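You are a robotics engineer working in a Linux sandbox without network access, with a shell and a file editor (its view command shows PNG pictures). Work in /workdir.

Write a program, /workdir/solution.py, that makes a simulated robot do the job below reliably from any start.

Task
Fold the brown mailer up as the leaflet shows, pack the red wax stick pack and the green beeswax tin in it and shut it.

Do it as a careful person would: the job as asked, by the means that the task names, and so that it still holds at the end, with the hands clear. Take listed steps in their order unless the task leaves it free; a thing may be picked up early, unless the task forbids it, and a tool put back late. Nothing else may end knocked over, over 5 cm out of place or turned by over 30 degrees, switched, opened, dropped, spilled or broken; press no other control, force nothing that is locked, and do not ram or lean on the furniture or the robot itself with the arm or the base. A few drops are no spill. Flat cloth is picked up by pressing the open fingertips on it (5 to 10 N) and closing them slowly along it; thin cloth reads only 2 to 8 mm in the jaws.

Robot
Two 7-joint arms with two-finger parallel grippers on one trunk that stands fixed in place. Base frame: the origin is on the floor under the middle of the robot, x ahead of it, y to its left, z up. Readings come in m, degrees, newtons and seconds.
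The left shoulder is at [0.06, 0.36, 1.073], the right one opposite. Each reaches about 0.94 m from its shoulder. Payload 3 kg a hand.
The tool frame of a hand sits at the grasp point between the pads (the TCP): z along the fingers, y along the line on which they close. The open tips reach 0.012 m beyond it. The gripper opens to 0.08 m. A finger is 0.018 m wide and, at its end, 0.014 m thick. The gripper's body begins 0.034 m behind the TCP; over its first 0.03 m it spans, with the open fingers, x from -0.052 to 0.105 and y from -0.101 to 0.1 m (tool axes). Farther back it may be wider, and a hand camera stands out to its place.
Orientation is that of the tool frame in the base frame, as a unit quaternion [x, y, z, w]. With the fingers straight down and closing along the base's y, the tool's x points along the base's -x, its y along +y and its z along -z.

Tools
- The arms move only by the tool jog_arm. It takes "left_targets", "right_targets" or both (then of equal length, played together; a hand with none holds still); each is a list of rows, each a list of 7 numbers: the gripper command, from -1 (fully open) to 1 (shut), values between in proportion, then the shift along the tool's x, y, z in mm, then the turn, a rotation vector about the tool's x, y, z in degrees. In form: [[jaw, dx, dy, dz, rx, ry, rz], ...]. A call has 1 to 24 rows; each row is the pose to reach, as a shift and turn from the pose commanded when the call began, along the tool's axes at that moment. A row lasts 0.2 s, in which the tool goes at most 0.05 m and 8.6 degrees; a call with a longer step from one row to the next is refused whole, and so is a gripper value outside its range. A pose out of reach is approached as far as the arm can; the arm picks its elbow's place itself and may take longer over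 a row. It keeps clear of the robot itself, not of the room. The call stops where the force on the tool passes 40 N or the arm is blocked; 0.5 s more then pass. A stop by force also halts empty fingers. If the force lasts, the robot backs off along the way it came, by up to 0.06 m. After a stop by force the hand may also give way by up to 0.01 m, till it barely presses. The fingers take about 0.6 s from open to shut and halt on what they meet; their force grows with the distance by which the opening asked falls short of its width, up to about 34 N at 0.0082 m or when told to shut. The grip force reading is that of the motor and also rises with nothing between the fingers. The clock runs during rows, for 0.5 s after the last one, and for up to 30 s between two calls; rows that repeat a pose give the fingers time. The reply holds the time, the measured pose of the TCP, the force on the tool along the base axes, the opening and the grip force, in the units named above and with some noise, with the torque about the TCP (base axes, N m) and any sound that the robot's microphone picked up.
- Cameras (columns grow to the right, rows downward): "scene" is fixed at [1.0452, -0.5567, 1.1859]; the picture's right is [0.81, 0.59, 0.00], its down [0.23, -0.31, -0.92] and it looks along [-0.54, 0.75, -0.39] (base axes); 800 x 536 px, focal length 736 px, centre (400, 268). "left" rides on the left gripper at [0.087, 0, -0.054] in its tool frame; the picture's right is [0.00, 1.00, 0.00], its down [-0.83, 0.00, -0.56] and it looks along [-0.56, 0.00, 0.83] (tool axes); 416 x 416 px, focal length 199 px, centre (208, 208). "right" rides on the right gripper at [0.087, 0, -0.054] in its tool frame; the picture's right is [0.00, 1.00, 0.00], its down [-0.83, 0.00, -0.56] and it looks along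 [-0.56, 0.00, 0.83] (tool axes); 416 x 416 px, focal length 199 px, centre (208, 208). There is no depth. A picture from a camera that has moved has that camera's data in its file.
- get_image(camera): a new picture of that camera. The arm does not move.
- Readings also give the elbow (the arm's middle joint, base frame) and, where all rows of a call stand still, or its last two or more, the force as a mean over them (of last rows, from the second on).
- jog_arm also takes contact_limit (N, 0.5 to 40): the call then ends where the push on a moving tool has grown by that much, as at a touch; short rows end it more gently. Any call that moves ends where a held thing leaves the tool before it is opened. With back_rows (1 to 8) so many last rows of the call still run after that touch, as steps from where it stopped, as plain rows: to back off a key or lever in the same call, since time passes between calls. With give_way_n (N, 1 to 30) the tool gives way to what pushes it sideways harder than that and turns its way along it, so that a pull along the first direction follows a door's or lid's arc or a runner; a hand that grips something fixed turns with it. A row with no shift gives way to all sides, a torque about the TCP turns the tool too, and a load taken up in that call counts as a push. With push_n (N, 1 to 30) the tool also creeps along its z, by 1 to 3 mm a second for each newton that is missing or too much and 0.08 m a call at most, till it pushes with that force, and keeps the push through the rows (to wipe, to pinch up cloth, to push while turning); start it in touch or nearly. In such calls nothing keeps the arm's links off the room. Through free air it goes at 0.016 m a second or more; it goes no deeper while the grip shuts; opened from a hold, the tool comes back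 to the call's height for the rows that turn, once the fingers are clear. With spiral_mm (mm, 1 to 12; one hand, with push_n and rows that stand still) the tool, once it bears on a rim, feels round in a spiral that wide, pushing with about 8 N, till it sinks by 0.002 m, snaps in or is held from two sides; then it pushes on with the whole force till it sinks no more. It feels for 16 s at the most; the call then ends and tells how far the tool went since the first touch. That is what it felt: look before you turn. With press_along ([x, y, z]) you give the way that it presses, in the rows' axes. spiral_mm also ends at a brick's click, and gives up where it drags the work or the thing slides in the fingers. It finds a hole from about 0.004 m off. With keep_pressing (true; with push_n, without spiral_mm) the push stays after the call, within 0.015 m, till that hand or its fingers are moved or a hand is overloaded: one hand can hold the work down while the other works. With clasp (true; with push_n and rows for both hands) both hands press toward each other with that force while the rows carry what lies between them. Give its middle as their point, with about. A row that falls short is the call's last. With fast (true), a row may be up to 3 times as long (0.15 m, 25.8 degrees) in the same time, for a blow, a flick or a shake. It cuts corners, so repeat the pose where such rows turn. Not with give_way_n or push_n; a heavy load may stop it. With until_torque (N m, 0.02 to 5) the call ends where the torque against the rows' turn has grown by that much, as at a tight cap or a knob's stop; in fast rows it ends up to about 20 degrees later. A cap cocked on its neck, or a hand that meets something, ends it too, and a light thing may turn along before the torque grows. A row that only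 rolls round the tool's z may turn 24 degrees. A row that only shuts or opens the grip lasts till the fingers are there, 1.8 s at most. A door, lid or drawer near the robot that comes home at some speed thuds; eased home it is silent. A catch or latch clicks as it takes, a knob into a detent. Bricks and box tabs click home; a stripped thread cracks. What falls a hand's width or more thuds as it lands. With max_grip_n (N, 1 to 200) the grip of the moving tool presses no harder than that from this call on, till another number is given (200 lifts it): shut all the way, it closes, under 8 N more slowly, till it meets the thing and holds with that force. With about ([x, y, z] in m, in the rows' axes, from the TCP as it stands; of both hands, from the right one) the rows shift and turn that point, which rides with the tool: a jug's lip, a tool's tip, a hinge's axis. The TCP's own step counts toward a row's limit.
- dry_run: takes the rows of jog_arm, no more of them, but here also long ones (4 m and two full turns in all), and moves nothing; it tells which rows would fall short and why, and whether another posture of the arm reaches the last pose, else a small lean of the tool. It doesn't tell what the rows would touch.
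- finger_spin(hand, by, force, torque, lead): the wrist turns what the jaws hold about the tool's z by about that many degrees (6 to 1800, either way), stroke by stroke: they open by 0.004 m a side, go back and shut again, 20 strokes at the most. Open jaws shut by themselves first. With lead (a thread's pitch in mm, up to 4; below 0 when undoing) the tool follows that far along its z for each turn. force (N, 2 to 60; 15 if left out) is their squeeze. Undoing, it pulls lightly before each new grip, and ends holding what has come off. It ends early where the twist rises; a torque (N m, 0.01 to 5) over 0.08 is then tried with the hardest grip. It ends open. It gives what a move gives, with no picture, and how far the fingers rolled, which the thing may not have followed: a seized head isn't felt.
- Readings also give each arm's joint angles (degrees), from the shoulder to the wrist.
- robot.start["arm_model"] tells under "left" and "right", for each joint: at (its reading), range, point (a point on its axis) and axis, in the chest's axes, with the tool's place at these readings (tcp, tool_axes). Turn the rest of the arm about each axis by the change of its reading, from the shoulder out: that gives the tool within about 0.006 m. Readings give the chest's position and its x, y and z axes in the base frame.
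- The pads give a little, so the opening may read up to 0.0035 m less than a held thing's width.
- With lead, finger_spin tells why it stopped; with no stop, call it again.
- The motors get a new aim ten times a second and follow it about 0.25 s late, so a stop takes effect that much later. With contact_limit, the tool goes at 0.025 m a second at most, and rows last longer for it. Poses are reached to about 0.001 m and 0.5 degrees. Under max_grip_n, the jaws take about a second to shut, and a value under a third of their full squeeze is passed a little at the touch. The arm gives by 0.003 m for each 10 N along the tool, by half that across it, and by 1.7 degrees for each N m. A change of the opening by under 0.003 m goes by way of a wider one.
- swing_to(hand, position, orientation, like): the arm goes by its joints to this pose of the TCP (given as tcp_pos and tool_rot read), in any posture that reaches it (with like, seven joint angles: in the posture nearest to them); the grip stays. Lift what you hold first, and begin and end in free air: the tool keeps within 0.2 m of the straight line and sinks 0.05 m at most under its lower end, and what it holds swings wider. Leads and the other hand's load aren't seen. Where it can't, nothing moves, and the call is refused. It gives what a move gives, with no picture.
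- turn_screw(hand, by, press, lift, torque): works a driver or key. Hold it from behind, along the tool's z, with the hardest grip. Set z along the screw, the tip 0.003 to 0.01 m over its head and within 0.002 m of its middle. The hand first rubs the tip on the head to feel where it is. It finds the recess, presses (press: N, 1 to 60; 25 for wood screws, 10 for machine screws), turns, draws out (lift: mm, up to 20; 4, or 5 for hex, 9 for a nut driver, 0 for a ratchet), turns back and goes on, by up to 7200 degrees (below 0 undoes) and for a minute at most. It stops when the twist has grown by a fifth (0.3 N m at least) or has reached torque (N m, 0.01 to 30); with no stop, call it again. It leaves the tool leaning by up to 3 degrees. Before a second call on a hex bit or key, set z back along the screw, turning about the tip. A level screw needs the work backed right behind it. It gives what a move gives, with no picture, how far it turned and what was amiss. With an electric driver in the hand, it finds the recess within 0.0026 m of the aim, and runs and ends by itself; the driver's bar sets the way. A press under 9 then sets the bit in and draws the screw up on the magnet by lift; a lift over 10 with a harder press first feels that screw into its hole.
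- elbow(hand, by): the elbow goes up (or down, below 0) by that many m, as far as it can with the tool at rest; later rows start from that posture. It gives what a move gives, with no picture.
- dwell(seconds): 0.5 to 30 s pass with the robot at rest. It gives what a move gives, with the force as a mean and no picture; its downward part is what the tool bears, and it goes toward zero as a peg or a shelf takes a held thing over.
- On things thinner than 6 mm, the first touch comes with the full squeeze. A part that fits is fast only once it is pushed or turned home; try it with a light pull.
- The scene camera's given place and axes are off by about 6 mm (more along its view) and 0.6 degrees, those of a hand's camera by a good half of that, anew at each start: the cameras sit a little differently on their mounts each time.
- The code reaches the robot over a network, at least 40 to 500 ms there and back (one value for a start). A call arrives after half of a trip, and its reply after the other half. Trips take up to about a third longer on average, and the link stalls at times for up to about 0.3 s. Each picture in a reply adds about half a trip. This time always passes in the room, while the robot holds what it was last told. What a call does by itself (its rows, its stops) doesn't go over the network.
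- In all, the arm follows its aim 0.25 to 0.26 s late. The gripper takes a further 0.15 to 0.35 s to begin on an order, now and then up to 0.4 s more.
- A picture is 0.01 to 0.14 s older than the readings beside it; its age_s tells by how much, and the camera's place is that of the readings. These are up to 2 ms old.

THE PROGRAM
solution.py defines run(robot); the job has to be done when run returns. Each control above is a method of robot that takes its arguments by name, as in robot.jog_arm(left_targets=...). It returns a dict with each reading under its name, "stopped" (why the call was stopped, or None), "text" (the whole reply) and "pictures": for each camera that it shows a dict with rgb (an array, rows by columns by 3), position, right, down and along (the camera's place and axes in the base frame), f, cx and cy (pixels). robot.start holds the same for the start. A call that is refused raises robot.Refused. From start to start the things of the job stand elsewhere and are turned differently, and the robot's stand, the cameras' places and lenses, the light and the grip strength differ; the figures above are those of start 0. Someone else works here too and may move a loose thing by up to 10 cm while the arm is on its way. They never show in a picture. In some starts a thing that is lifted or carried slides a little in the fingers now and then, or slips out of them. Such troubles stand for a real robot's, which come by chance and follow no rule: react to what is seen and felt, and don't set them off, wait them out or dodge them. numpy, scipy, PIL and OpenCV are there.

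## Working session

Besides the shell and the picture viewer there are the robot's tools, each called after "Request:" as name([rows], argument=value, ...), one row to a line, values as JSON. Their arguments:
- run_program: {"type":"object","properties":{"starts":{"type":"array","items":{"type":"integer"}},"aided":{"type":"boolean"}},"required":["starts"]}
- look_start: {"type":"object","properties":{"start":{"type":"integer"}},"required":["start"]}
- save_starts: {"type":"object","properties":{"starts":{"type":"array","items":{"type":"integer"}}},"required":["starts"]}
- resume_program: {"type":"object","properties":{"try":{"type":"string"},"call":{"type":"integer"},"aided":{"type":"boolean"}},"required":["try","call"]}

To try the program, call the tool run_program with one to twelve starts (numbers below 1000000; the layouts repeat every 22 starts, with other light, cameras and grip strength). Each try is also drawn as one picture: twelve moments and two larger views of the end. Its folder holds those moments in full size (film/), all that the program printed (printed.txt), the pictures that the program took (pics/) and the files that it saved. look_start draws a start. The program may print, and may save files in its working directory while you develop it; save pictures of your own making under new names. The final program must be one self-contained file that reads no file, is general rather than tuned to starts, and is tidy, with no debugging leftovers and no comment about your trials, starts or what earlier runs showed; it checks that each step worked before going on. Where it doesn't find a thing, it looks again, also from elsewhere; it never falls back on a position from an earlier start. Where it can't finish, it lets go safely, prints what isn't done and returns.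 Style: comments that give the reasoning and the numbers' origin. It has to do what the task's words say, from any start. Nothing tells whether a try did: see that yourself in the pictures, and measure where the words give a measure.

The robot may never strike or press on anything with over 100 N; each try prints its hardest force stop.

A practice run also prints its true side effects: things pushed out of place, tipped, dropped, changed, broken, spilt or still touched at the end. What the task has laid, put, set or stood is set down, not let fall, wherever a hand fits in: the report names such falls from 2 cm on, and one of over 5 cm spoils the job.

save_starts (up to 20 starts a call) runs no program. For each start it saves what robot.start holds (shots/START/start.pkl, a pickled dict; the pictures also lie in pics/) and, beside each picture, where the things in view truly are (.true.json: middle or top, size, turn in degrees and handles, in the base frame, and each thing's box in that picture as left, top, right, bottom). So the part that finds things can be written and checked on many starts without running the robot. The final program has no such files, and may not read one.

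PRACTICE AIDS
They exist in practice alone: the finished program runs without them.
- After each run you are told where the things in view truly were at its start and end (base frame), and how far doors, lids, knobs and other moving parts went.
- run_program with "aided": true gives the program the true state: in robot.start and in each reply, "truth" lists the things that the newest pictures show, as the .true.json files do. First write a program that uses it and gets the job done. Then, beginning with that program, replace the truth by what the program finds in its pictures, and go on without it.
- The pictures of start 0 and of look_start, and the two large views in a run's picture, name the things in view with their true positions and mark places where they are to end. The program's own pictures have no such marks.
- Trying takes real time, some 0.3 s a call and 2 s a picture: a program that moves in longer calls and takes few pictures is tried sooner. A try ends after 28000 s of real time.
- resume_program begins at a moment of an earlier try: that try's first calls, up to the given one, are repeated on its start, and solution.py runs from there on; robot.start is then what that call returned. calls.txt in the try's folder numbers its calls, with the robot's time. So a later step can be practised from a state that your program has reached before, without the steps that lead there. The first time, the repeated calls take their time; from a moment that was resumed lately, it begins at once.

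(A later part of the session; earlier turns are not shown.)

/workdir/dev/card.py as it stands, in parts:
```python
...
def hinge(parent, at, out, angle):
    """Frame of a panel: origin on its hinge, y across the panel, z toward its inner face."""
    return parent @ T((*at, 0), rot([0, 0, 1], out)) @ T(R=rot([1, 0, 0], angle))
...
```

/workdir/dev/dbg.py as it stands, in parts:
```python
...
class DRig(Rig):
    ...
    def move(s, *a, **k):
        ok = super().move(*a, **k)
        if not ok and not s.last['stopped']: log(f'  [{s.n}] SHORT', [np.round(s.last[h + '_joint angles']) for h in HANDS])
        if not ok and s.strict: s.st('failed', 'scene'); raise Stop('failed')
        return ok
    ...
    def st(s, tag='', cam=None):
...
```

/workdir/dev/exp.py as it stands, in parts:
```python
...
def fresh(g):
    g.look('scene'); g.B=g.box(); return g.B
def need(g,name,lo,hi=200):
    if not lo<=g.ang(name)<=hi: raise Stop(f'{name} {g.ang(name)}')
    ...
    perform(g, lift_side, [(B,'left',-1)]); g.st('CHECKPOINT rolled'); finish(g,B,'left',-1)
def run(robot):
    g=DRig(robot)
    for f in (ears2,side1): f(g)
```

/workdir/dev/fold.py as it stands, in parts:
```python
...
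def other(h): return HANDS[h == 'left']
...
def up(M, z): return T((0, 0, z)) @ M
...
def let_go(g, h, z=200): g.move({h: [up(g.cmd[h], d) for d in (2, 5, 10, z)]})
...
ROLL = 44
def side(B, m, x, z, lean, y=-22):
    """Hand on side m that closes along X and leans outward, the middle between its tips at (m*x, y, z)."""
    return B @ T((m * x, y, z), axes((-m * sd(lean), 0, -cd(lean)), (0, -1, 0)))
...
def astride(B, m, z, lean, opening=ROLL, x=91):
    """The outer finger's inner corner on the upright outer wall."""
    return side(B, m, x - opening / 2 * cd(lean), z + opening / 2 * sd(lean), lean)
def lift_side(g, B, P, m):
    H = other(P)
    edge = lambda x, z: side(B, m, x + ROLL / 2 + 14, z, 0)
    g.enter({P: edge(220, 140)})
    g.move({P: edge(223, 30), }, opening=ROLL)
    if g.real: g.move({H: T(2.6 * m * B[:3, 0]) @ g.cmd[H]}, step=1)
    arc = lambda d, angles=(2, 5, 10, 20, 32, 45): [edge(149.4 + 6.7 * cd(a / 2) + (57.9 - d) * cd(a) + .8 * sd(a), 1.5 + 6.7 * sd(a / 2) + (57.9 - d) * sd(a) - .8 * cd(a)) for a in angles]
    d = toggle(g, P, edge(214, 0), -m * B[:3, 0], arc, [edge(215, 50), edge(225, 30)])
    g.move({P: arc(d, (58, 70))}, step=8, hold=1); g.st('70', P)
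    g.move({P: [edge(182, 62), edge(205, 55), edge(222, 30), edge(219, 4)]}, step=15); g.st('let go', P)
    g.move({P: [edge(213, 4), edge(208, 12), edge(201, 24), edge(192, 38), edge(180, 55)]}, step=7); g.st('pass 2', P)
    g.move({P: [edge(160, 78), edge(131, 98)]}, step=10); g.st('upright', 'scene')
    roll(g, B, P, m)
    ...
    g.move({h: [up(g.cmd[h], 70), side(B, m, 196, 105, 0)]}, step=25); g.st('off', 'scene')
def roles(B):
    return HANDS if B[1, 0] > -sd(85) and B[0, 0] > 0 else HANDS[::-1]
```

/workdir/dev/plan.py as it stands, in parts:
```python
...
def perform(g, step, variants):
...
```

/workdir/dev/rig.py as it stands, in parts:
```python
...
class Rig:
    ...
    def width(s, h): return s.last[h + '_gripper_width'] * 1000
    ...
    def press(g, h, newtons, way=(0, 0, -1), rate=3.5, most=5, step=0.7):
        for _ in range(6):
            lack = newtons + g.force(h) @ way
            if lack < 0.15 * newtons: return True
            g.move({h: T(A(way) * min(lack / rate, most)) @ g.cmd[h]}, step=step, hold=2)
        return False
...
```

```bash
cd /workdir; cat dev/arm.py dev/card.py dev/viz.py dev/lay.py dev/virt.py; ls runs/044_start16; tail -25 runs/044_start16/calls.txt | cut -c1-150; dev/L 30 260
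```

```text
from rig import *
class Arm:
    def __init__(s, start, hand):
        m = start['arm_model'][hand]; C = T(A(start['chest position']) * 1000, A(start['chest axes']).T)
        s.side = 1 if hand == 'left' else -1
        s.at = A(m['at']); s.range = A(m['range']); s.axis = A(m['axis']) @ C[:3, :3].T
        s.axis /= np.linalg.norm(s.axis, axis=1, keepdims=True)
        s.point = A(m['point']) * 1000 @ C[:3, :3].T + C[:3, 3]
        s.tool = C @ T(A(m['tcp']) * 1000, axes(m['tool_axes'][2], m['tool_axes'][0])) @ TIP
        s.K = A([np.cross(np.eye(3), a) for a in s.axis]); s.KK = s.K @ s.K
    def fk(s, q):
        d = np.radians(q - s.at)[:, None, None]
        F = np.tile(np.eye(4), (7, 1, 1)); F[:, :3, :3] += np.sin(d) * s.K + (1 - np.cos(d)) * s.KK
        F[:, :3, 3] = s.point - (F[:, :3, :3] @ s.point[..., None])[..., 0]
        for i in range(1, 7): F[i] = F[i - 1] @ F[i]
        return F[6] @ s.tool, (F[:, :3, :3] @ s.axis[..., None])[..., 0], (F[:, :3, :3] @ s.point[..., None])[..., 0] + F[:, :3, 3]
    def ik(s, q, goal, n=8):
        q = A(q, float)
        for _ in range(n):
            M, ax, pt = s.fk(q)
            D = goal[:3, :3] @ M[:3, :3].T
            e = np.r_[(goal[:3, 3] - M[:3, 3]) / 1000, 0.15 * (D[2, 1] - D[1, 2]), 0.15 * (D[0, 2] - D[2, 0]), 0.15 * (D[1, 0] - D[0, 1])]
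            if np.abs(e).max() < 3e-4: break
            r = (M[:3, 3] - pt) / 1000
            J = np.vstack([(ax[:, [1, 2, 0]] * r[:, [2, 0, 1]] - ax[:, [2, 0, 1]] * r[:, [1, 2, 0]]).T, ax.T * 0.3])
            dq = np.degrees(J.T @ np.linalg.solve(J @ J.T + 1e-4 * np.eye(6), e))
            q = np.clip(q + dq / max(1, np.abs(dq).max() / 15), *s.range.T)
        return q, np.linalg.norm(e) * 1000
    def swivel(s, q, by):
        """The posture with the same tool pose and the elbow swung outward by so many degrees."""
        goal = s.fk(q)[0]
        for _ in range(int(np.ceil(abs(by) / 4))):
            M, ax, pt = s.fk(q)
            n = np.linalg.svd(np.vstack([np.cross(ax, M[:3, 3] - pt).T / 1000, ax.T]))[2][-1]
            line = (pt[4] - pt[0]) / np.linalg.norm(pt[4] - pt[0]); way = -s.side * np.cross(line, pt[3] - pt[0])
            rate = np.cross(ax[:3], pt[3] - pt[:3]).T @ n[:3] @ way / (way @ way)
            q, _ = s.ik(np.clip(q + np.clip(n / rate * by / np.ceil(abs(by) / 4), -12, 12), *s.range.T), goal)
        return q
    def swing(s, q):
        M, ax, pt = s.fk(q); line = (pt[4] - pt[0]) / np.linalg.norm(pt[4] - pt[0])
        out = -s.side * np.cross(line, (0, 0, 1)); out /= np.linalg.norm(out); up = np.cross(line, out) * s.side
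        return np.degrees(np.arctan2((pt[3] - pt[0]) @ out, (pt[3] - pt[0]) @ up))
    def follow(s, q, goal):
        """Joints after a straight move to goal, and by how many mm the move falls short on the way."""
        M = s.fk(q)[0]; d, a = gap(M, goal); n = int(max(d / 50, a / 12)) + 1; worst = 0
        for k in range(n):
            q, e = s.ik(q, lerp(M, goal, (k + 1) / n)); worst = max(worst, e)
        return q, worst
    def postures(s, goal):
        """Joint sets that reach goal, with the elbow swung outward by 10 to 85 degrees."""
        q = A([-25., 40, 55, 115, -30, 65, -45]); M = s.fk(q)[0]
        q, _ = s.follow(q, T(goal[:3, 3], axes(goal[:3, 2], M[:3, 0]))); M = s.fk(q)[0]
        spin = np.degrees(np.arctan2(M[:3, 1] @ goal[:3, 0], M[:3, 0] @ goal[:3, 0])) * -s.side
        found = []; first = q
        for swings in ((40, 55, 70, 85), (25, 10)):
            q = first; q[6] = -45
            for swing in swings:
                q = s.swivel(q, swing - s.swing(q)); M = s.fk(q)[0]; p = q.copy()
                p[6] += np.degrees(np.arctan2(M[:3, 1] @ goal[:3, 0], M[:3, 0] @ goal[:3, 0])) * -s.side
                p[6] = (p[6] + 225) % 360 - 225
                flipped = p * (1, -1, 1, 1, 1, 1, 1) - 180 * np.sign(p) * (1, 0, 1, 0, 0, 0, 0)
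                for p in (p, flipped):
                    if s.margin(p) > 3:
                        p, e = s.ik(p, goal)
                        if e < 1: found.append(p)
        return found
    def margin(s, q): return np.minimum(q - s.range[:, 0], s.range[:, 1] - q).min()
    def balls(s, q, opening=0):
        """Spheres (x, y, z, r) that cover the arm from the elbow on."""
        M, ax, pt = s.fk(q)
        w = pt[4]; u = ax[4] * np.sign(ax[4] @ (w - pt[3])); f = -s.side * ax[5]
        hand = hand_balls(opening, s.side); hand[:, :3] = hand[:, :3] @ M[:3, :3].T + M[:3, 3]
        top = M[:3, 3] - M[:3, 2] * 219
        links = [(*(w + f * a - u * b), r) for a, b, r in ((0, 0, 52), (40, 0, 52), (80, 0, 50), (85, 60, 40), (70, 120, 40), (30, 180, 52), (0, 240, 60), (0, 310, 60))]
        return np.vstack([hand, links, [(*(w + top) / 2, 50), (*pt[3], 75)]])
def hand_balls(opening, side):
    b = [(0, s * (opening / 2 + y), -d, r) for s in (-1, 1) for y, d, r in ((7, 9, 9), (9, 23, 10), (13, 37, 13))]
    b += [(0, y, -d, r) for y in np.linspace(-1, 1, 7) * 77 for d, r in ((68, 23), (96, 28))]
    b += [(-36, 0, -76, 22), (88, 0, -82, 22), (55, 0, -100, 16), (0, 68 * side, -145, 24)]
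    b += [(0, 0, -d, 46) for d in (150, 185, 220, 256)]
    return A(b, float)
PART = ['finger'] * 6 + ['body'] * 14 + ['box', 'cam', 'stalk', 'grip'] + ['wrist'] * 4 + ['j6', 'j6', 'fork', 'fork', 'fork', 'fore', 'fore', 'fore', 'l6', 'elbow']
from plan import *
def hinge(parent, at, out, angle):
    """Frame of a panel: origin on its hinge, y across the panel, z toward its inner face."""
    return parent @ T((*at, 0), rot([0, 0, 1], out)) @ T(R=rot([1, 0, 0], angle))
def box(w, l, w2=None): return [(-w, 0), (w, 0), (w2 or w, l), (-(w2 or w), l)]
def panels(front=0, back=0, lid=0, tuck=0, ears=(0, 0, 0, 0), sides=((0, 0, 0), (0, 0, 0)), wings=(0, 0)):
    """ears: left front, right front, left back, right back."""
    base = T((0, 0, 1.5)); P = {'base': (base @ T((0, -51.5, 0)), box(88.3, 103))}
    F = hinge(base, (0, -51.5), 180, front); K = hinge(base, (0, 51.5), 0, back); L = hinge(K, (0, 60.8), 0, lid)
    P.update(front=(F, box(85, 60)), back=(K, box(85, 60.8)), lid=(L, box(77, 99.7)))
    P['tuck'] = hinge(L, (0, 99.7), 0, tuck), [(-71.5, 0), (71.5, 0), (71.5, 32), (65, 47.5), (49.5, 54), (-49.5, 54), (-65, 47.5), (-71.5, 32)]
    for i, m in enumerate((-1, 1)):
        n = 'LR'[i]
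        for name, W, s, e in ((n + 'F', F, -m, ears[i]), (n + 'B', K, m, ears[2 + i])):
            P[name] = hinge(W, (85 * s, 0), -90 * s, e), [(-s * r, d) for r, d in ((3.5, 0), (59, 0), (59, 22), (43.5, 47), (3.5, 47))]
        P[n + 'wing'] = hinge(L, (77 * m, 0), -90 * m, wings[i]), [(-m * r, d) for r, d in ((3, 0), (93, 0), (78, 38), (63, 51), (53, 51), (32, 43), (10, 28))]
        O = hinge(base, (88.3 * m, 0), -90 * m, sides[i][0]); U = hinge(O, (0, 61.1), 0, sides[i][1])
        P.update({n + 'outer': (O, box(53, 61.1)), n + 'top': (U, box(50, 6.7)), n + 'inner': (hinge(U, (0, 6.7), 0, sides[i][2]), box(48, 58, 45.5))})
    return P
def cloud(opening):
    def block(x0, x1, y0, y1, d0, d1, lo=None):
        g = np.stack(np.meshgrid(*[np.linspace(0, 1, max(2, int(abs(b - a) / 5) + 1)) for a, b in ((x0, x1), (y0, y1), (d0, d1))], indexing='ij'), -1).reshape(-1, 3)
        g = g[((g == 0) | (g == 1)).any(1)]; lo = lo or (x0, x1, y0, y1); t = g[:, 2]
        e = [a * (1 - t) + b * t for a, b in zip(lo, (x0, x1, y0, y1))]
        return np.c_[e[0] + (e[1] - e[0]) * g[:, 0], e[2] + (e[3] - e[2]) * g[:, 1], -(d0 + (d1 - d0) * t)]
    o = opening / 2; two = lambda p: np.vstack([p, p * (1, -1, 1)]); a = np.linspace(0, 360, 40)
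    return dict(pad=two(block(-9, 9, o, o + 14, 0, 20)), shank=two(np.vstack([block(-10.5, 10.5, o + 16, o + 26, 20, 40, (-9, 9, o + 3, o + 14)), block(-10.5, 10.5, o + 16, o + 26, 40, 46)])),
                body=np.vstack([block(-28, 28, -101, 101, 46, 100, (-18, 18, -97, 97)), block(-28, 28, -101, 101, 100, 122)]), box=block(-52, -30, -16, 16, 56, 95),
                cam=np.vstack([block(76, 108, -15, 15, 62, 100), block(32, 80, -6, 6, 90, 112)]), wrist=np.vstack([np.c_[44 * cd(a), 44 * sd(a), a * 0 - d] for d in range(122, 300, 8)]))
def touch(M, opening, P, skip=()):
    """Smallest gaps between the hand (pose in the box frame) and the panels."""
    out = []
    for part, pts in cloud(opening).items():
        w = pts @ M[:3, :3].T + M[:3, 3]
        if part != 'pad': out.append((w[:, 2].min(), part, 'table'))
        for name, (F, poly) in P.items():
            if (part, name) in skip: continue
            p = (w - F[:3, 3]) @ F[:3, :3]; a = A(poly, float); e = np.roll(a, -1, 0) - a
            n = np.c_[e[:, 1], -e[:, 0]] / np.linalg.norm(e, axis=1)[:, None]; n *= np.sign(((a - a.mean(0)) * n).sum(1))[:, None]
            d = (p[:, :2] @ n.T - (a * n).sum(1)).max(1); z = np.abs(p[:, 2]) - 1.5
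            c = np.hypot(np.maximum(d, 0), np.maximum(z, 0)).min(); ins = d < 0
            if ins.any() and p[ins, 2].min() < 0 < p[ins, 2].max() and c < 3: c = -min(-d.min(), p[ins, 2].max() + 1.5, 1.5 - p[ins, 2].min())
            out.append((c, part, name))
    return ' '.join(f'{p}/{n} {c:.0f}' for c, p, n in sorted(out)[:3])
from lib0 import *
def proj(p,X):
    d=X-A(p['position']); z=d@A(p['along'])
    return np.stack([p['cx']+p['f']*(d@A(p['right']))/z,p['cy']+p['f']*(d@A(p['down']))/z],-1),z
def ortho(p,B,x0,x1,y0,y1,res,z=0.003):
    xs=np.arange(x0,x1,res); ys=np.arange(y1,y0,-res); X,Y=np.meshgrid(xs,ys)
    P=np.stack([X,Y,X*0+z],-1)@B[:3,:3].T+B[:3,3]; uv,zz=proj(p,P); uv[zz<0.01]=-10
    return cv2.remap(p['rgb'][...,::-1].copy(),uv[...,0].astype('f4')-.5,uv[...,1].astype('f4')-.5,cv2.INTER_CUBIC)
def truth(i):
    th={}
    for c in ['scene','left','right']:
        for t in json.load(open(f'/workdir/shots/{i}/pics/000_{c}.true.json'))['things']: th[t['name']]=t
    return th
def boxof(th):
    m=th['brown mailer']; return T([*m['centre'][:2],0.74],rot([0,0,1],m['yaw']))
import pickle, json
from arm import *
np.set_printoptions(precision=1, suppress=True, linewidth=180)
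def layout(i):
    st = pickle.load(open(f'/workdir/shots/{i}/start.pkl', 'rb')); th = {}
    for c in ['scene', 'left', 'right']:
        for t in json.load(open(f'/workdir/shots/{i}/pics/000_{c}.true.json'))['things']: th[t['name']] = t
    m = th['brown mailer']
    return st, th, T([m['centre'][0] * 1000, m['centre'][1] * 1000, 740], rot([0, 0, 1], m['yaw']))
def goto(a, q, goal):
    """Follow a straight line to goal; the spin goes the way that keeps j7 in range. Returns q, err."""
    M = a.fk(q)[0]; best = None
    spin = np.degrees(np.arctan2(M[:3, 1] @ goal[:3, 0], M[:3, 0] @ goal[:3, 0]))
    for sp in (spin, spin - 360 * np.sign(spin)):
        flat = goal @ T(R=rot([0, 0, 1], -sp)); qq = q; n = int(max(gap(M, flat)[0] / 40, gap(M, flat)[1] / 8, abs(sp) / 20)) + 1
        for k in range(1, n + 1): qq, e = a.ik(qq, lerp(M, flat, k / n) @ T(R=rot([0, 0, 1], sp * k / n)))
        if best is None or e < best[1] - 1: best = qq, e
        if e < 1: break
    return best
from lay import *
from plan import *
class VRig(Rig):
    """Kinematics only; reports clearances per tagged stretch."""
    def __init__(s, i):
        s.start, s.th, s.B = layout(i); s.arm = {h: Arm(s.start, h) for h in HANDS}
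        s.q = {h: A(s.start[h + '_joint angles']) for h in HANDS}; s.cmd = {h: s.arm[h].fk(s.q[h])[0] for h in HANDS}
        s.open = {h: 80 for h in HANDS}; s.rep = []; s.reset(); s.last = {'stopped': None}
        l = s.th.get('mailer leaflet'); s.L = T([l['centre'][0] * 1000, l['centre'][1] * 1000, 740], rot([0, 0, 1], l['yaw'])) if l else None
    def reset(s): s.w = dict(c=(999, ''), e=(0, ''), leaf=(999, ''), lim=(999, ''), tab=(999, ''))
    def note(s, *a):
        if len(a) == 4 and 'sw' in str(a[2]) or a[-2:-1] == ('none',): s.why = ' '.join(map(str, a))
    def press(s, *a, **k): return True
    def pose(s, h): return s.cmd[h]
    def joints(s, h): return s.q[h]
    def width(s, h): return s.open[h]
    def force(s, h): return A([0, 0, 0.])
    def swing(s, h, M, q):
        q0 = s.q[h]
        for t in np.linspace(0, 1, 12): s.q[h] = q0 * (1 - t) + q * t; s.check()
        s.cmd[h] = M; s.st('swing' + h[0])
    def check(s):
        b = {h: s.arm[h].balls(s.q[h], s.open[h]) for h in HANDS}; c, (m, n) = clearance(*b.values())
        s.w['c'] = min(s.w['c'], (c, PART[m] + '/' + PART[n]))
        for h in HANDS:
            mg = np.minimum(s.q[h] - s.arm[h].range[:, 0], s.arm[h].range[:, 1] - s.q[h]); s.w['lim'] = min(s.w['lim'], (mg.min(), h[0] + str(mg.argmin() + 1)))
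            d = b[h][6:, 2] - b[h][6:, 3] - 740; s.w['tab'] = min(s.w['tab'], (d.min(), h[0] + PART[6 + d.argmin()]))
            if s.L is not None:
                p = (b[h][:, :3] - s.L[:3, 3]) @ s.L[:3, :3]; o = p - (0, -60, 0); u = A([0, sd(22), cd(22)])
                near = np.outer(np.clip(o @ u, 0, 318), u); near[:, 0] = np.clip(p[:, 0], -210, 210)
                d = np.linalg.norm(o - near, axis=1) - b[h][:, 3]; s.w['leaf'] = min(s.w['leaf'], (d.min(), h[0] + PART[d.argmin()]))
    def move(s, paths, opening=None, **kw):
        paths = {h: ([w] if isinstance(w, np.ndarray) else list(w)) for h, w in paths.items()}
        if opening is not None:
            for h in paths: s.open[h] = opening.get(h, s.open[h]) if isinstance(opening, dict) else opening
        for i in range(max(map(len, paths.values()))):
            to = {h: w[min(i, len(w) - 1)] for h, w in paths.items()}; at = dict(s.cmd)
            n = int(max(max(gap(at[h], to[h])[0] / 40, gap(at[h], to[h])[1] / 10) for h in to)) + 1
            for k in range(n):
                for h in to:
                    s.q[h], e = s.arm[h].ik(s.q[h], lerp(at[h], to[h], (k + 1) / n)); s.w['e'] = max(s.w['e'], (e, h[0]))
                s.check()
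            s.cmd.update(to)
        return True
    def dwell(s, seconds): pass
    def look(s, cam): pass
    def st(s, tag='', cam=None): s.rep.append((tag, s.w)); s.reset()
    def summary(s):
        s.st('end'); o = []
        for k, f in (('c', min), ('leaf', min), ('tab', min), ('lim', min), ('e', max)):
            t, w = f(s.rep, key=lambda r: r[1][k]); o.append(f'{k} {w[k][0]:.0f} {w[k][1]}@{t}' if k != 'e' or w[k][0] > 1.5 else '')
        s.rep = []; return ' | '.join(o)
calls.txt
film
film.png
log.txt
pics
printed.txt
solution.py
185 356.7 s jog_arm
186 357.8 s jog_arm
187 359.1 s jog_arm
188 360.7 s jog_arm
189 363.4 s jog_arm
190 365.3 s jog_arm
191 367.4 s jog_arm
192 369.5 s jog_arm
193 369.7 s get_image
194 371.4 s jog_arm
195 371.6 s get_image
196 374.2 s jog_arm
197 374.4 s get_image
198 377.5 s jog_arm
199 377.7 s get_image
200 380.0 s jog_arm
201 380.2 s get_image
202 383.9 s jog_arm
203 384.1 s get_image
204 386.5 s jog_arm
205 386.7 s get_image
206 388.9 s jog_arm
207 389.1 s get_image
208 390.5 s jog_arm
209 390.7 s get_image
== 044_start16 20:33:13
ears 36 L 29lim R 50 c 152 sw [35, 35] ['left', -1, True]
[9] 294s at ear l(-127,153,21|1,0,-0) r(161,-0.5,5.9|0,-6,22) B=81? F=86? lbe=-23? lfe=-28? rbe=96? rfe=97? box(0,1,2) 0 t0?
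[14] 304s 165 l(-98,31,19|-1,-0,0) r(161,0.2,5.8|-1,-5,22) B=84? F=86? lbe=158? lfe=-28? rbe=96? rfe=97? box(0,2,2) 0 t0?
[17] 310s free l(-224,-21,86|-0,1,-0) r(161,0.3,5.8|-0,-5,21) B=82 F=86? lbe=90? lfe=-28? rbe=96? rfe=97? box(0,2,2) 0 t0?
[19] 314s at ear l(-125,-153,19|0,-1,-0) r(161,0.3,5.8|-1,-4,21) B=82? F=86? lbe=90? lfe=-28? rbe=96? rfe=97? box(0,2,2) 0 t0?
[23] 322s 165 l(-54,-79,22|-1,0,1) r(161,0.5,5.8|-1,-3,21) B=82? F=84? lbe=90? lfe=164? rbe=96? rfe=97? box(0,2,2) 0 t0?
[26] 328s free l(-177,-67,87|-1,-1,0) r(161,0.5,5.8|-0,-3,21) B=82 F=83? lbe=90? lfe=94? rbe=96? rfe=97? box(0,2,2) 0 t0?
[26] 328s CHECKPOINT ears2 l(-177,-67,87|-1,-1,0) r(161,0.5,5.8|-0,-3,21) B=82 F=83? lbe=90? lfe=94? rbe=96? rfe=97? box(0,2,2) 0 t0?
upright 36 L 36lim R 50 c 77 sw [25] ['left', -1]
[32] 339s front up l(-34,-68,45|0,-1,-0) r(161,-1.4,5.8|-1,-4,21) B=82? F=93? lbe=90? lfe=94? rbe=96? rfe=97? box(0,1,2) 0 t0?
upright2 37 L 50 R 50 c 115 sw [32] ['left', -1]
[38] 350s back up l(-25,74,195|0,0,-0) r(161,-1.2,5.8|-1,-3,21) B=92? F=93? lbe=90? lfe=94? rbe=96? rfe=97? box(0,1,2) 0 t0?
lift_side 37 L 50 R 50 c 133 sw [40] ['left', -1]
[47] 365s squeeze 4.1 l(-250,-22,0.5|-10,-1,4) r(161,-1.1,5.8|5,-3,21) B=92 F=93 lbe=90 lfe=94 rbe=96 rfe=97 box(0,1,2) 0 t0
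[50] 370s toggled l(-232,-21,41|-12,-2,9) r(161,-0.9,5.8|6,-2,22) B=92? F=93? lbe=90? lfe=94? liw=34? lwt=10? rbe=96? rfe=97? box(1,1,2) -1 t0?
[52] 371s 70 l(-209,-21,53|-2,-1,0) r(161,-0.9,5.8|6,-3,21) B=92? F=93? lbe=90? lfe=94? liw=61? lwt=12? rbe=96? rfe=97? box(1,1,2) -1 t0?
[54] 374s let go l(-254,-22,3.5|-0,1,0) r(161,-1.0,5.7|6,-2,21) B=92? F=93? lbe=90 lfe=94? liw=29? rbe=96? rfe=97? box(1,1,2) 0 t0?
[56] 378s pass 2 l(-216,-22,55|-2,-0,-1) r(161,-1.0,5.7|6,-2,21) B=92 F=93? lbe=90? lfe=94? liw=49? low=8? lwt=8? rbe=96? rfe=97? box(1,1,3) -1 t1?
[58] 380s upright l(-167,-21,97|-2,-2,-0) r(161,-0.9,5.7|5,-2,20) B=92? F=93? lbe=90? lfe=94? liw=69? low=23? lwt=13? rbe=96? rfe=97? row=6? box(1,1,10) -1 t6?
[60] 384s level l(-72,-20,53|-0,-1,2) r(161,-0.9,5.7|6,-2,21) B=91? F=93? lbe=90? lfe=94? liw=92? low=87? lwt=12? rbe=96? rfe=97? box(1,1,1) -1 t0?
[62] 386s down l(-69,-21,27|-1,1,1) r(161,-0.9,5.7|5,-2,20) B=91? F=92? lbe=90? lfe=93? liw=127? low=87? lwt=10? rbe=96? rfe=97? box(0,1,2) -1 t0?
[64] 389s w33 33.5 l(-73,-22,26|1,-1,1) r(161,-0.9,5.7|5,-2,21) B=91? F=92? lbe=90? lfe=90? liw=138? low=90? lwt=8? rbe=96? rfe=97? box(0,1,2) -1 t0?
  [65] STOP stopped in row 4 (left hand): the held thing left the tool; the commanded pose is now the measured one
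[66] 390s failed l(-78,-21,25|-0,1,0) r(161,-0.8,6.1|0,-0,0) B=91? F=92? lbe=90? lfe=90? liw=136? low=90? lwt=21? rbe=96? rfe=97? box(-1,2,2) -1 t0?
```

View /workdir/start0/pics/000_scene.png

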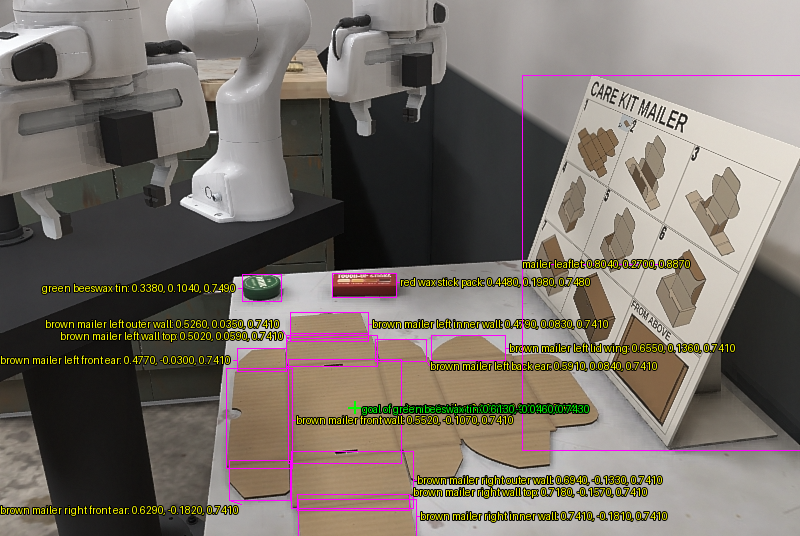

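```bash
cd /workdir; ls runs/044_start16/pics | grep png | tail -8; dev/M 044 2 1 -4 -3 -2 -1; cat runs/044_start16/printed.txt | tail -20
```

```text
233_left.png
235_left.png
237_left.png
239_scene.png
241_scene.png
243_scene.png
245_scene.png
247_scene.png
failed
```

View /workdir/pics/v.png

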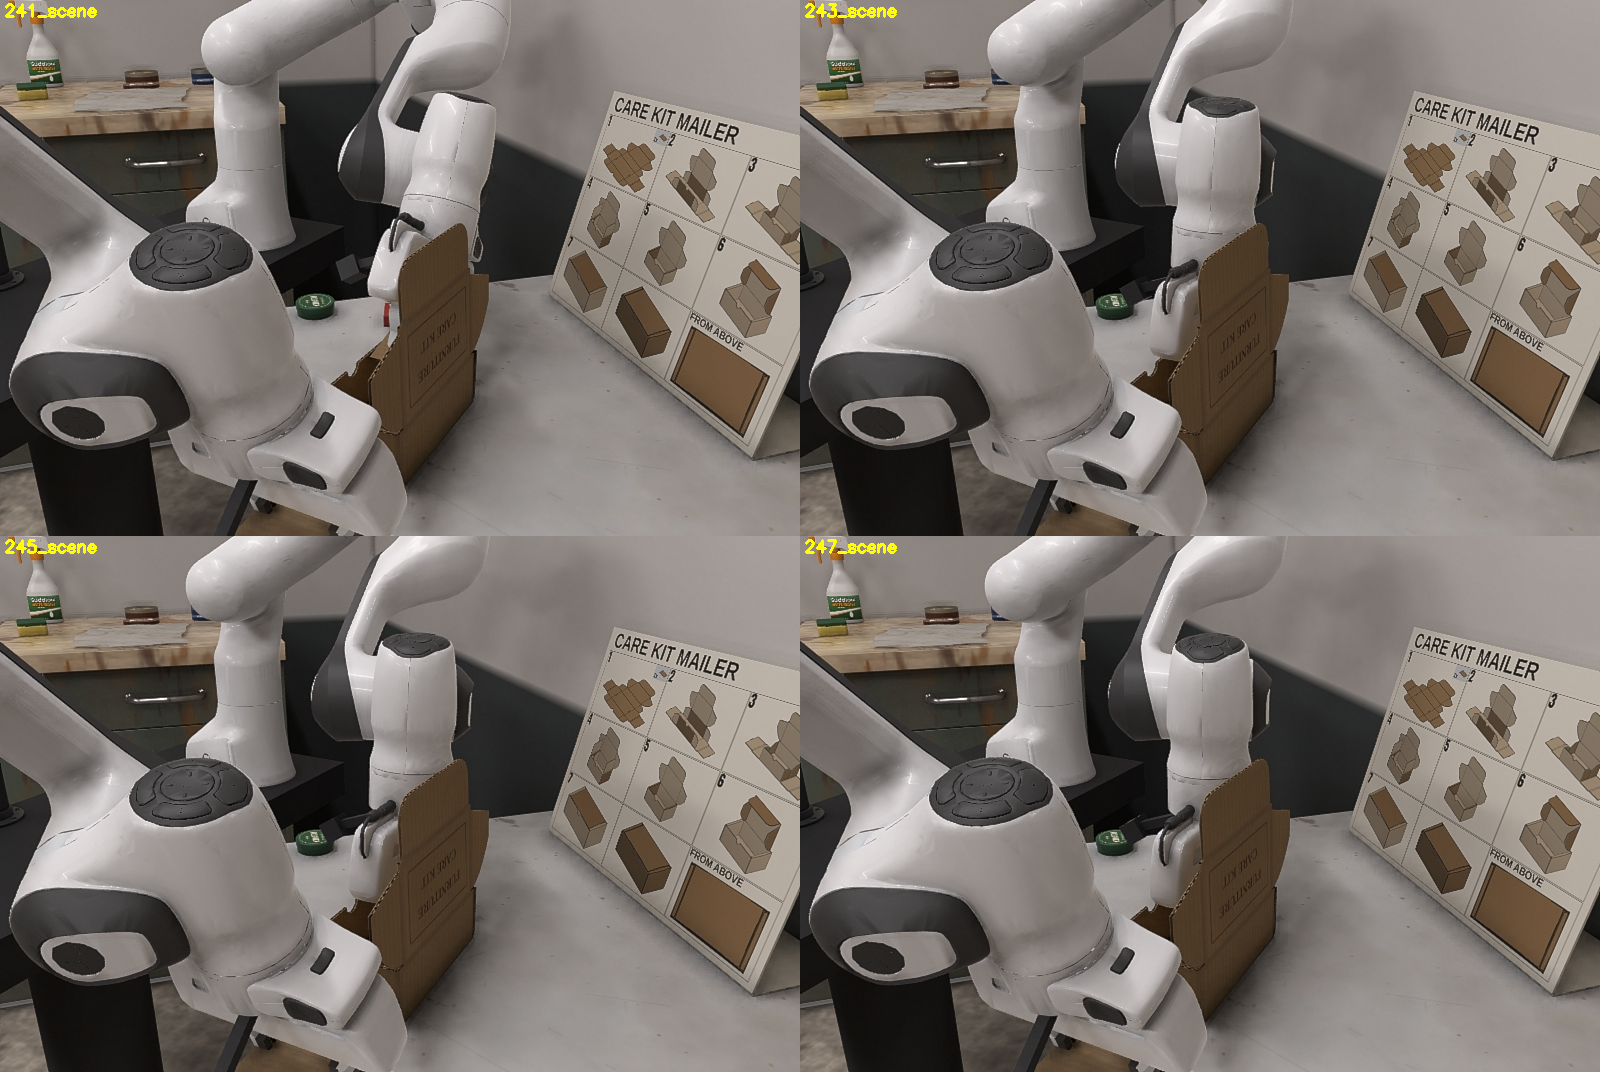

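```bash
cd /workdir; python3 - <<'E'
import re
s=open('dev/exp.py').read()
s=s[:s.index('def run(robot)')]+'''def close1(g):
    B=fresh(g); h='left'; m=-1; g.strict=False
    g.st('start','left')
    for w in (26,20,15,10):
        g.move({h:g.cmd[h]},opening=w,hold=2); g.st(f'w{w} {g.width(h):.1f} f{g.last[h+"_finger_force"]}','left')
    g.move({h:g.cmd[h]},opening=0,hold=2,max_grip_n=20); g.st(f'shut {g.width(h):.1f} f{g.last[h+"_finger_force"]}','left')
    g.move({h:g.cmd[h]},opening=ROLL,hold=2); g.st('open','left')
    g.move({h: [up(g.cmd[h], 70), side(B, m, 110, 150, 0,-40)]}, step=25); g.st('off', ['scene','left'])
def run(robot):
    g=DRig(robot)
    for f in (close1,): f(g)
'''
open('dev/exp.py','w').write(s)
E
```

```text
(no output)
```

Request:
resume_program(try="044_start16", call=207, aided=true)

```text
start 16: the program ran to its end; ended at 404 s after 17 calls; force stops 0; side effects: kit box right inner is still touched; picture: runs/045_start16/film.png
truly, at the start (base frame, m): brown mailer middle [0.532, -0.045, 0.741], turned -43.0 degrees; red wax stick pack middle [0.471, 0.191, 0.748], turned 27.0 degrees; brown mailer inside top [0.534, -0.042, 0.743], turned -43.0 degrees; green beeswax tin middle [0.334, 0.148, 0.749], turned -48.0 degrees; brown mailer right front ear middle [0.556, -0.177, 0.741], turned to -0.0 degrees (shut 90.0, open 0.0); brown mailer front wall middle [0.476, -0.105, 0.741], turned to 0.0 degrees (shut 90.0, open 0.0); brown mailer right outer wall middle [0.619, -0.126, 0.741], turned to -0.0 degrees (shut 90.0, open 0.0); brown mailer right wall top middle [0.644, -0.149, 0.741], turned to -0.0 degrees (shut 90.0, open 0.0); brown mailer right inner wall middle [0.668, -0.171, 0.741],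 turned to -0.0 degrees (shut 90.0, open 0.0); brown mailer left lid wing middle [0.569, 0.142, 0.741], turned to 0.0 degrees (shut 90.0, open 0.0); brown mailer left back ear middle [0.507, 0.087, 0.741], turned to 0.0 degrees (shut 90.0, open 0.0); brown mailer right back ear middle [0.665, -0.059, 0.741], turned to 0.0 degrees (shut 90.0, open 0.0); mailer leaflet middle [0.778, 0.236, 0.887], turned -47.0 degrees; brown mailer left inner wall middle [0.395, 0.081, 0.741], turned to -0.0 degrees (shut 90.0, open 0.0); brown mailer left front ear middle [0.398, -0.032, 0.741], turned to -0.0 degrees (shut 90.0, open 0.0); brown mailer back wall middle [0.587, 0.015, 0.741], turned to -0.0 degrees (shut 90.0, open 0.0)
truly, at the end (base frame, m): brown mailer middle [0.571, -0.055, 0.742], turned -90.0 degrees; red wax stick pack middle [0.471, 0.191, 0.748], turned 27.0 degrees; brown mailer inside top [0.575, -0.055, 0.743], turned -90.0 degrees; green beeswax tin middle [0.334, 0.148, 0.749], turned -48.0 degrees; brown mailer right wall top middle [0.572, -0.208, 0.741], turned to -0.5 degrees (shut 90.0, open 0.0); brown mailer right inner wall middle [0.572, -0.241, 0.741], turned to 0.8 degrees (shut 90.0, open 0.0); brown mailer right outer wall middle [0.571, -0.174, 0.742], turned to -0.3 degrees (shut 90.0, open 0.0); brown mailer right back ear middle [0.599, -0.138, 0.77], turned to 95.4 degrees (shut 90.0, open 0.0); brown mailer right front ear middle [0.543, -0.138, 0.77], turned to 97.0 degrees (shut 90.0, open 0.0); brown mailer left lid wing middle [0.616, 0.044, 0.852], turned to 0.3 degrees (shut 90.0, open 0.0); brown mailer right lid wing middle [0.618, -0.154, 0.853], turned to 0.2 degrees (shut 90.0, open 0.0); brown mailer left front ear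 middle [0.542, 0.029, 0.77], turned to 90.4 degrees (shut 90.0, open 0.0); brown mailer tuck flap middle [0.612, -0.055, 0.929], turned to 1.1 degrees (shut 90.0, open 0.0); brown mailer left inner wall middle [0.569, 0.117, 0.774], turned to 47.6 degrees (shut 90.0, open 0.0); brown mailer lid middle [0.617, -0.055, 0.853], turned to 1.4 degrees (shut 90.0, open 0.0); brown mailer left back ear middle [0.598, 0.03, 0.77], turned to 89.6 degrees (shut 90.0, open 0.0)
truly, parts that move: brown mailer right front ear turns from 90 (shut) to 0 (open) degrees: -0 at the start, -0 to 97.2 on the way, 97 at the end; brown mailer front wall turns from 90 (shut) to 0 (open) degrees: 0 at the start, 0 to 92.8 on the way, 91.7 at the end; brown mailer right outer wall turns from 90 (shut) to 0 (open) degrees: -0 at the start, -0.5 to 7.2 on the way, -0.3 at the end; brown mailer right wall top turns from 90 (shut) to 0 (open) degrees: -0 at the start, -0.8 to 0.4 on the way, -0.5 at the end; brown mailer right inner wall turns from 90 (shut) to 0 (open) degrees: -0 at the start, -0 to 0.9 on the way, 0.8 at the end; brown mailer left lid wing turns from 90 (shut) to 0 (open) degrees: 0 at the start, 0 to 0.3 on the way, 0.3 at the end; brown mailer left back ear turns from 90 (shut) to 0 (open) degrees: 0 at the start, -22.9 to 158.3 on the way, 89.6 at the end; brown mailer right back ear turns from 90 (shut) to 0 (open) degrees: 0 at the start, 0 to 95.6 on the way, 95.4 at the end
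```

```bash
cd /workdir; dev/L 30 260
```

```text
== 045_start16 20:47:41
[2] 388s start l(-73,-25,26|0,0,0) r(161,0.2,5.8|4,-3,21) B=92? F=93? lbe=90? lfe=94? liw=48? low=7? rbe=95? rfe=97? box(-0,0,2) -0 t0?
[4] 391s w26 25.8 f0.0 l(-73,-26,26|1,-0,0) r(161,0.2,5.8|4,-1,21) B=92? F=93? lbe=90? lfe=94? liw=48? low=7? rbe=95? rfe=97? box(-0,0,2) -0 t0?
[6] 393s w20 20.0 f0.1 l(-73,-25,26|-1,-1,-1) r(161,0.3,5.8|5,-2,21) B=92? F=92? lbe=90? lfe=100? liw=48? low=7? rbe=95? rfe=97? box(-0,0,2) -0 t0?
[8] 394s w15 15.3 f0.1 l(-73,-26,26|-0,-0,0) r(161,0.3,5.8|6,-2,21) B=92? F=91? lbe=90? lfe=107? liw=48? low=7? rbe=95? rfe=97? box(-0,0,2) -0 t0?
[10] 396s w10 10.7 f2.9 l(-74,-26,26|-3,-1,-0) r(161,0.3,5.8|5,-1,21) B=92? F=91? lbe=90? lfe=111? liw=48? low=7? rbe=95? rfe=97? box(-0,0,2) -0 t0?
[12] 398s shut 6.2 f20.0 l(-79,-25,25|-14,-2,2) r(161,0.4,5.8|6,-2,20) B=92? F=92? lbe=90? lfe=100? liw=48? low=7? rbe=95? rfe=97? box(-0,0,2) -0 t0?
[14] 401s open l(-84,-25,25|0,0,0) r(161,0.3,5.8|5,-2,21) B=92? F=92? lbe=90? lfe=90? liw=48? low=7? rbe=95? rfe=97? box(-0,0,2) -0 t0?
[17] 404s off l(-110,-42,149|0,-0,-0) r(161,0.3,5.8|6,-4,21) B=92? F=92? lbe=90? lfe=90? liw=48? low=7? rbe=95? rfe=97? box(-0,0,2) -0 t0?
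```

```bash
cd /workdir; ls runs/045_start16/pics | grep png | tail -30 | tr '\n' ' '; ls runs/045_start16/film; dev/M 044 4 0.8 231 233 235 237
```

```text
250_scene.png 251_scene.png 252_left.png 254_left.png 256_left.png 258_left.png 260_left.png 262_left.png 264_left.png 266_scene.png 267_left.png 00_278s.png
01_294s.png
02_313s.png
03_313s.png
04_333s.png
05_353s.png
06_372s.png
07_388s.png
08_389s.png
09_389s.png
10_404s.png
11_404s.png
```

View /workdir/runs/045_start16/film.png

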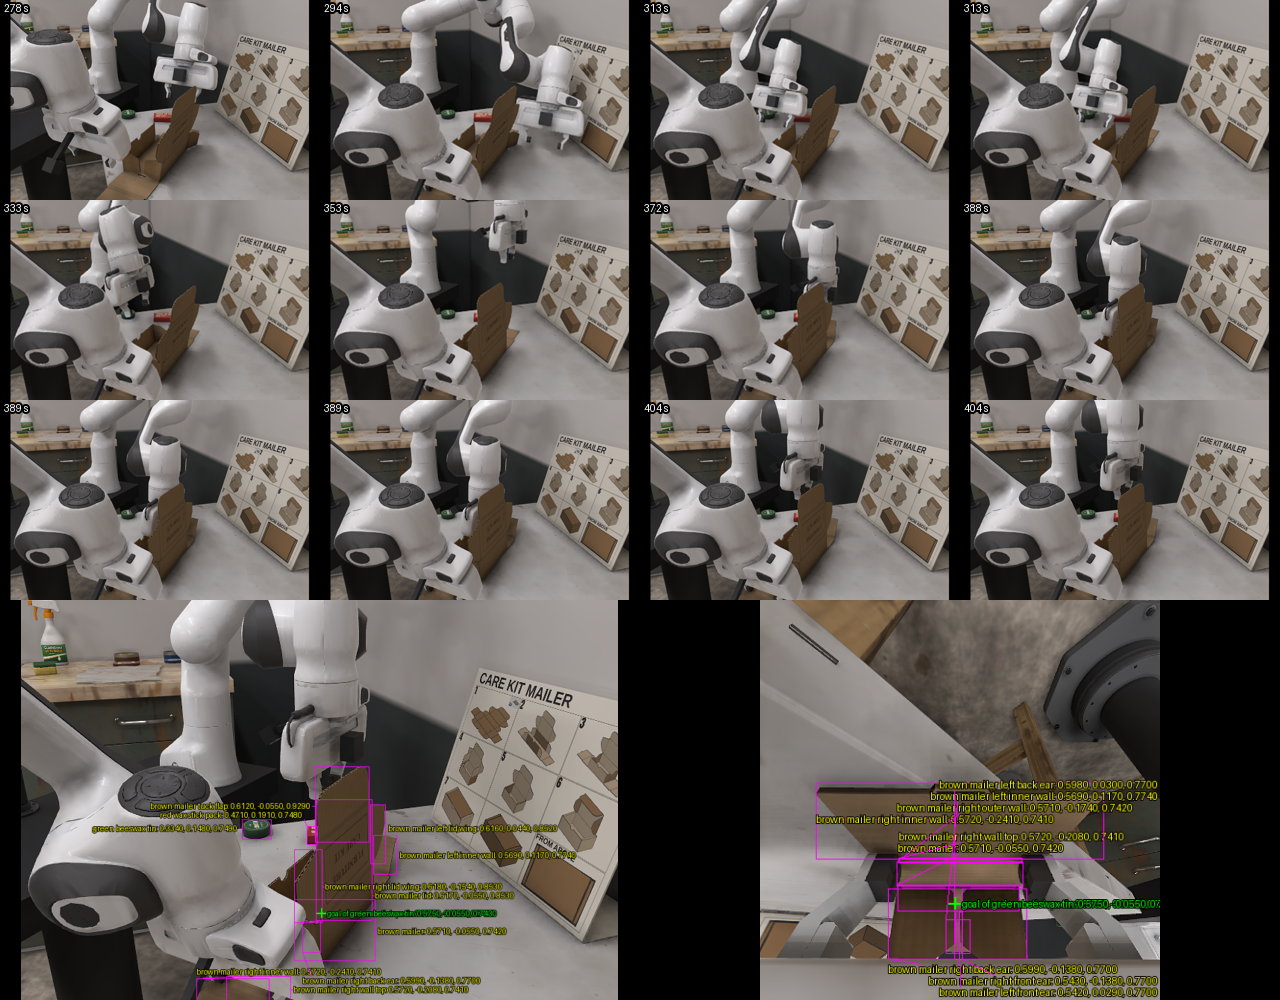

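```bash
cd /workdir
python3 - <<'E'
s=open('dev/fold.py').read()
a=s.index("    g.move({P: [edge(213, 4)"); b=s.index("def roles")
s=s[:a]+'''    tip = lambda x, z, lean: side(B, m, x + (ROLL / 2 + 14) * cd(lean), z - (ROLL / 2 + 14) * sd(lean), lean)
    g.move({P: [tip(213, 4, 0), tip(207, 13, 5), tip(195, 24, 12), tip(178, 32, 18), tip(160, 38, 22)]}, step=8); g.st('pass 2', P)
    g.move({P: [tip(88.3 + 80 * cd(a), 1.5 + 80 * sd(a), l) for a, l in ((40, 25), (55, 28), (70, 30))]}, step=10); g.st('half', P)
    g.move({P: [tip(88.3 + 80 * cd(a), 1.5 + 80 * sd(a), 30) for a in (85, 100, 112)] + [astride(B, m, 42, 30)]}, step=8); g.st('level', P)
    g.move({P: [astride(B, m, 34, 20), astride(B, m, 24, 8), astride(B, m, 22, 0)]}, step=4, turn=3); g.st('down', P)
def finish(g, B, h, m):
    let_go(g, other(h), 15)
    for w in (34, 26, 18): g.move({h: g.cmd[h]}, opening=w, hold=1); g.st(f'w{w} {g.width(h):.1f}', h)
    g.move({h: g.cmd[h]}, opening=0, max_grip_n=30, hold=2); g.st(f'shut {g.width(h):.1f}', h)
    g.move({h: astride(B, m, 22, 0, 10, 90)}, step=4, hold=1); g.st('back', h)
    g.move({h: g.cmd[h]}, opening=ROLL, hold=2); g.st('open', h)
    g.move({h: up(g.cmd[h], 65)}, step=25); g.st('off', h)
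def hold_wall(g, B, h, m):
    at = lambda z: side(B, m, 85 + 47, z, 0)
    g.move({h: at(87)}, opening=80); g.move({h: at(70)}, step=8); g.move({h: at(63)}, step=1.2, hold=1); g.press(h, 25); g.st('wall held', h)
'''+s[b:]
open('dev/fold.py','w').write(s)
s=open('dev/exp.py').read()
s=s[:s.index('def close1')]+'''def sideA(g):
    B=fresh(g); perform(g, lift_side, [(B,'left',-1)]); need(g,'left outer wall',80); finish(g,B,'left',-1); need(g,'left wall top',70)
def sideB(g):
    let_go(g,'right',130); B=fresh(g); hold_wall(g,B,'left',-1); B=fresh(g)
    perform(g, lift_side, [(B,'right',1)]); need(g,'right outer wall',80); finish(g,B,'right',1)
def run(robot):
    g=DRig(robot)
    for f in (sideA,sideB): f(g)
'''
open('dev/exp.py','w').write(s)
E
grep -n " 3[45][0-9]\.. s" runs/044_start16/calls.txt
```

```text
176:176 341.9 s jog_arm
177:177 343.1 s jog_arm
178:178 344.7 s jog_arm
179:179 347.9 s jog_arm
180:180 349.7 s jog_arm
181:181 349.9 s get_image
182:182 352.1 s jog_arm
183:183 354.0 s swing_to
184:184 355.4 s jog_arm
185:185 356.7 s jog_arm
186:186 357.8 s jog_arm
187:187 359.1 s jog_arm
```

Request:
resume_program(try="044_start16", call=182, aided=true)

```text
start 16: the program ran to its end; ended at 392 s after 26 calls; force stops 1, the hardest at 41 N; side effects: kit box right side is still touched; kit box left inner is still touched; picture: runs/046_start16/film.png
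truly, at the start (base frame, m): brown mailer middle [0.532, -0.045, 0.741], turned -43.0 degrees; red wax stick pack middle [0.471, 0.191, 0.748], turned 27.0 degrees; brown mailer inside top [0.534, -0.042, 0.743], turned -43.0 degrees; green beeswax tin middle [0.334, 0.148, 0.749], turned -48.0 degrees; brown mailer right front ear middle [0.556, -0.177, 0.741], turned to -0.0 degrees (shut 90.0, open 0.0); brown mailer front wall middle [0.476, -0.105, 0.741], turned to 0.0 degrees (shut 90.0, open 0.0); brown mailer right outer wall middle [0.619, -0.126, 0.741], turned to -0.0 degrees (shut 90.0, open 0.0); brown mailer right wall top middle [0.644, -0.149, 0.741], turned to -0.0 degrees (shut 90.0, open 0.0); brown mailer right inner wall middle [0.668, -0.171, 0.741], turned to -0.0 degrees (shut 90.0, open 0.0); brown mailer left lid wing middle [0.569, 0.142, 0.741], turned to 0.0 degrees (shut 90.0, open 0.0); brown mailer left back ear middle [0.507, 0.087, 0.741], turned to 0.0 degrees (shut 90.0, open 0.0); brown mailer right back ear middle [0.665, -0.059, 0.741], turned to 0.0 degrees (shut 90.0, open 0.0); mailer leaflet middle [0.778, 0.236, 0.887], turned -47.0 degrees; brown mailer left inner wall middle [0.395, 0.081, 0.741], turned to -0.0 degrees (shut 90.0, open 0.0); brown mailer left front ear middle [0.398, -0.032, 0.741], turned to -0.0 degrees (shut 90.0, open 0.0); brown mailer back wall middle [0.587, 0.015, 0.741], turned to -0.0 degrees (shut 90.0, open 0.0)
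truly, at the end (base frame, m): brown mailer middle [0.572, -0.073, 0.742], turned -89.0 degrees; brown mailer inside top [0.576, -0.073, 0.743], turned -89.0 degrees; green beeswax tin middle [0.334, 0.148, 0.749], turned -48.0 degrees; brown mailer left front ear middle [0.542, 0.01, 0.77], turned to 93.8 degrees (shut 90.0, open 0.0); brown mailer right wall top middle [0.576, -0.226, 0.741], turned to 0.4 degrees (shut 90.0, open 0.0); brown mailer right outer wall middle [0.575, -0.192, 0.741], turned to -0.0 degrees (shut 90.0, open 0.0); brown mailer left inner wall middle [0.569, 0.043, 0.761], turned to 60.4 degrees (shut 90.0, open 0.0); brown mailer right inner wall middle [0.577, -0.259, 0.742], turned to 0.5 degrees (shut 90.0, open 0.0); brown mailer left outer wall middle [0.569, 0.045, 0.747], turned to 10.6 degrees (shut 90.0, open 0.0); brown mailer left back ear middle [0.599, 0.011, 0.771], turned to 93.8 degrees (shut 90.0, open 0.0); brown mailer left wall top middle [0.568, 0.074, 0.756], turned to 104.1 degrees (shut 90.0, open 0.0); brown mailer right front ear middle [0.546, -0.156, 0.77], turned to 97.0 degrees (shut 90.0, open 0.0); brown mailer right back ear middle [0.603, -0.155, 0.771], turned to 95.3 degrees (shut 90.0, open 0.0); brown mailer front wall middle [0.521, -0.074, 0.772], turned to 91.5 degrees (shut 90.0, open 0.0); brown mailer left lid wing middle [0.62, 0.027, 0.852], turned to 0.3 degrees (shut 90.0, open 0.0); brown mailer back wall middle [0.623, -0.072, 0.772], turned to 90.0 degrees (shut 90.0, open 0.0)
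truly, parts that move: brown mailer right front ear turns from 90 (shut) to 0 (open) degrees: -0 at the start, -0 to 97.2 on the way, 97 at the end; brown mailer front wall turns from 90 (shut) to 0 (open) degrees: 0 at the start, 0 to 92.8 on the way, 91.5 at the end; brown mailer right outer wall turns from 90 (shut) to 0 (open) degrees: -0 at the start, -0 to 5.4 on the way, -0 at the end; brown mailer right wall top turns from 90 (shut) to 0 (open) degrees: -0 at the start, -0.7 to 0.4 on the way, 0.4 at the end; brown mailer right inner wall turns from 90 (shut) to 0 (open) degrees: -0 at the start, -0 to 0.8 on the way, 0.5 at the end; brown mailer left lid wing turns from 90 (shut) to 0 (open) degrees: 0 at the start, 0 to 0.3 on the way, 0.3 at the end; brown mailer left back ear turns from 90 (shut) to 0 (open) degrees: 0 at the start, -22.9 to 158.3 on the way, 93.8 at the end; brown mailer right back ear turns from 90 (shut) to 0 (open) degrees: 0 at the start, 0 to 95.6 on the way, 95.3 at the end
left outer wall 10.6
```

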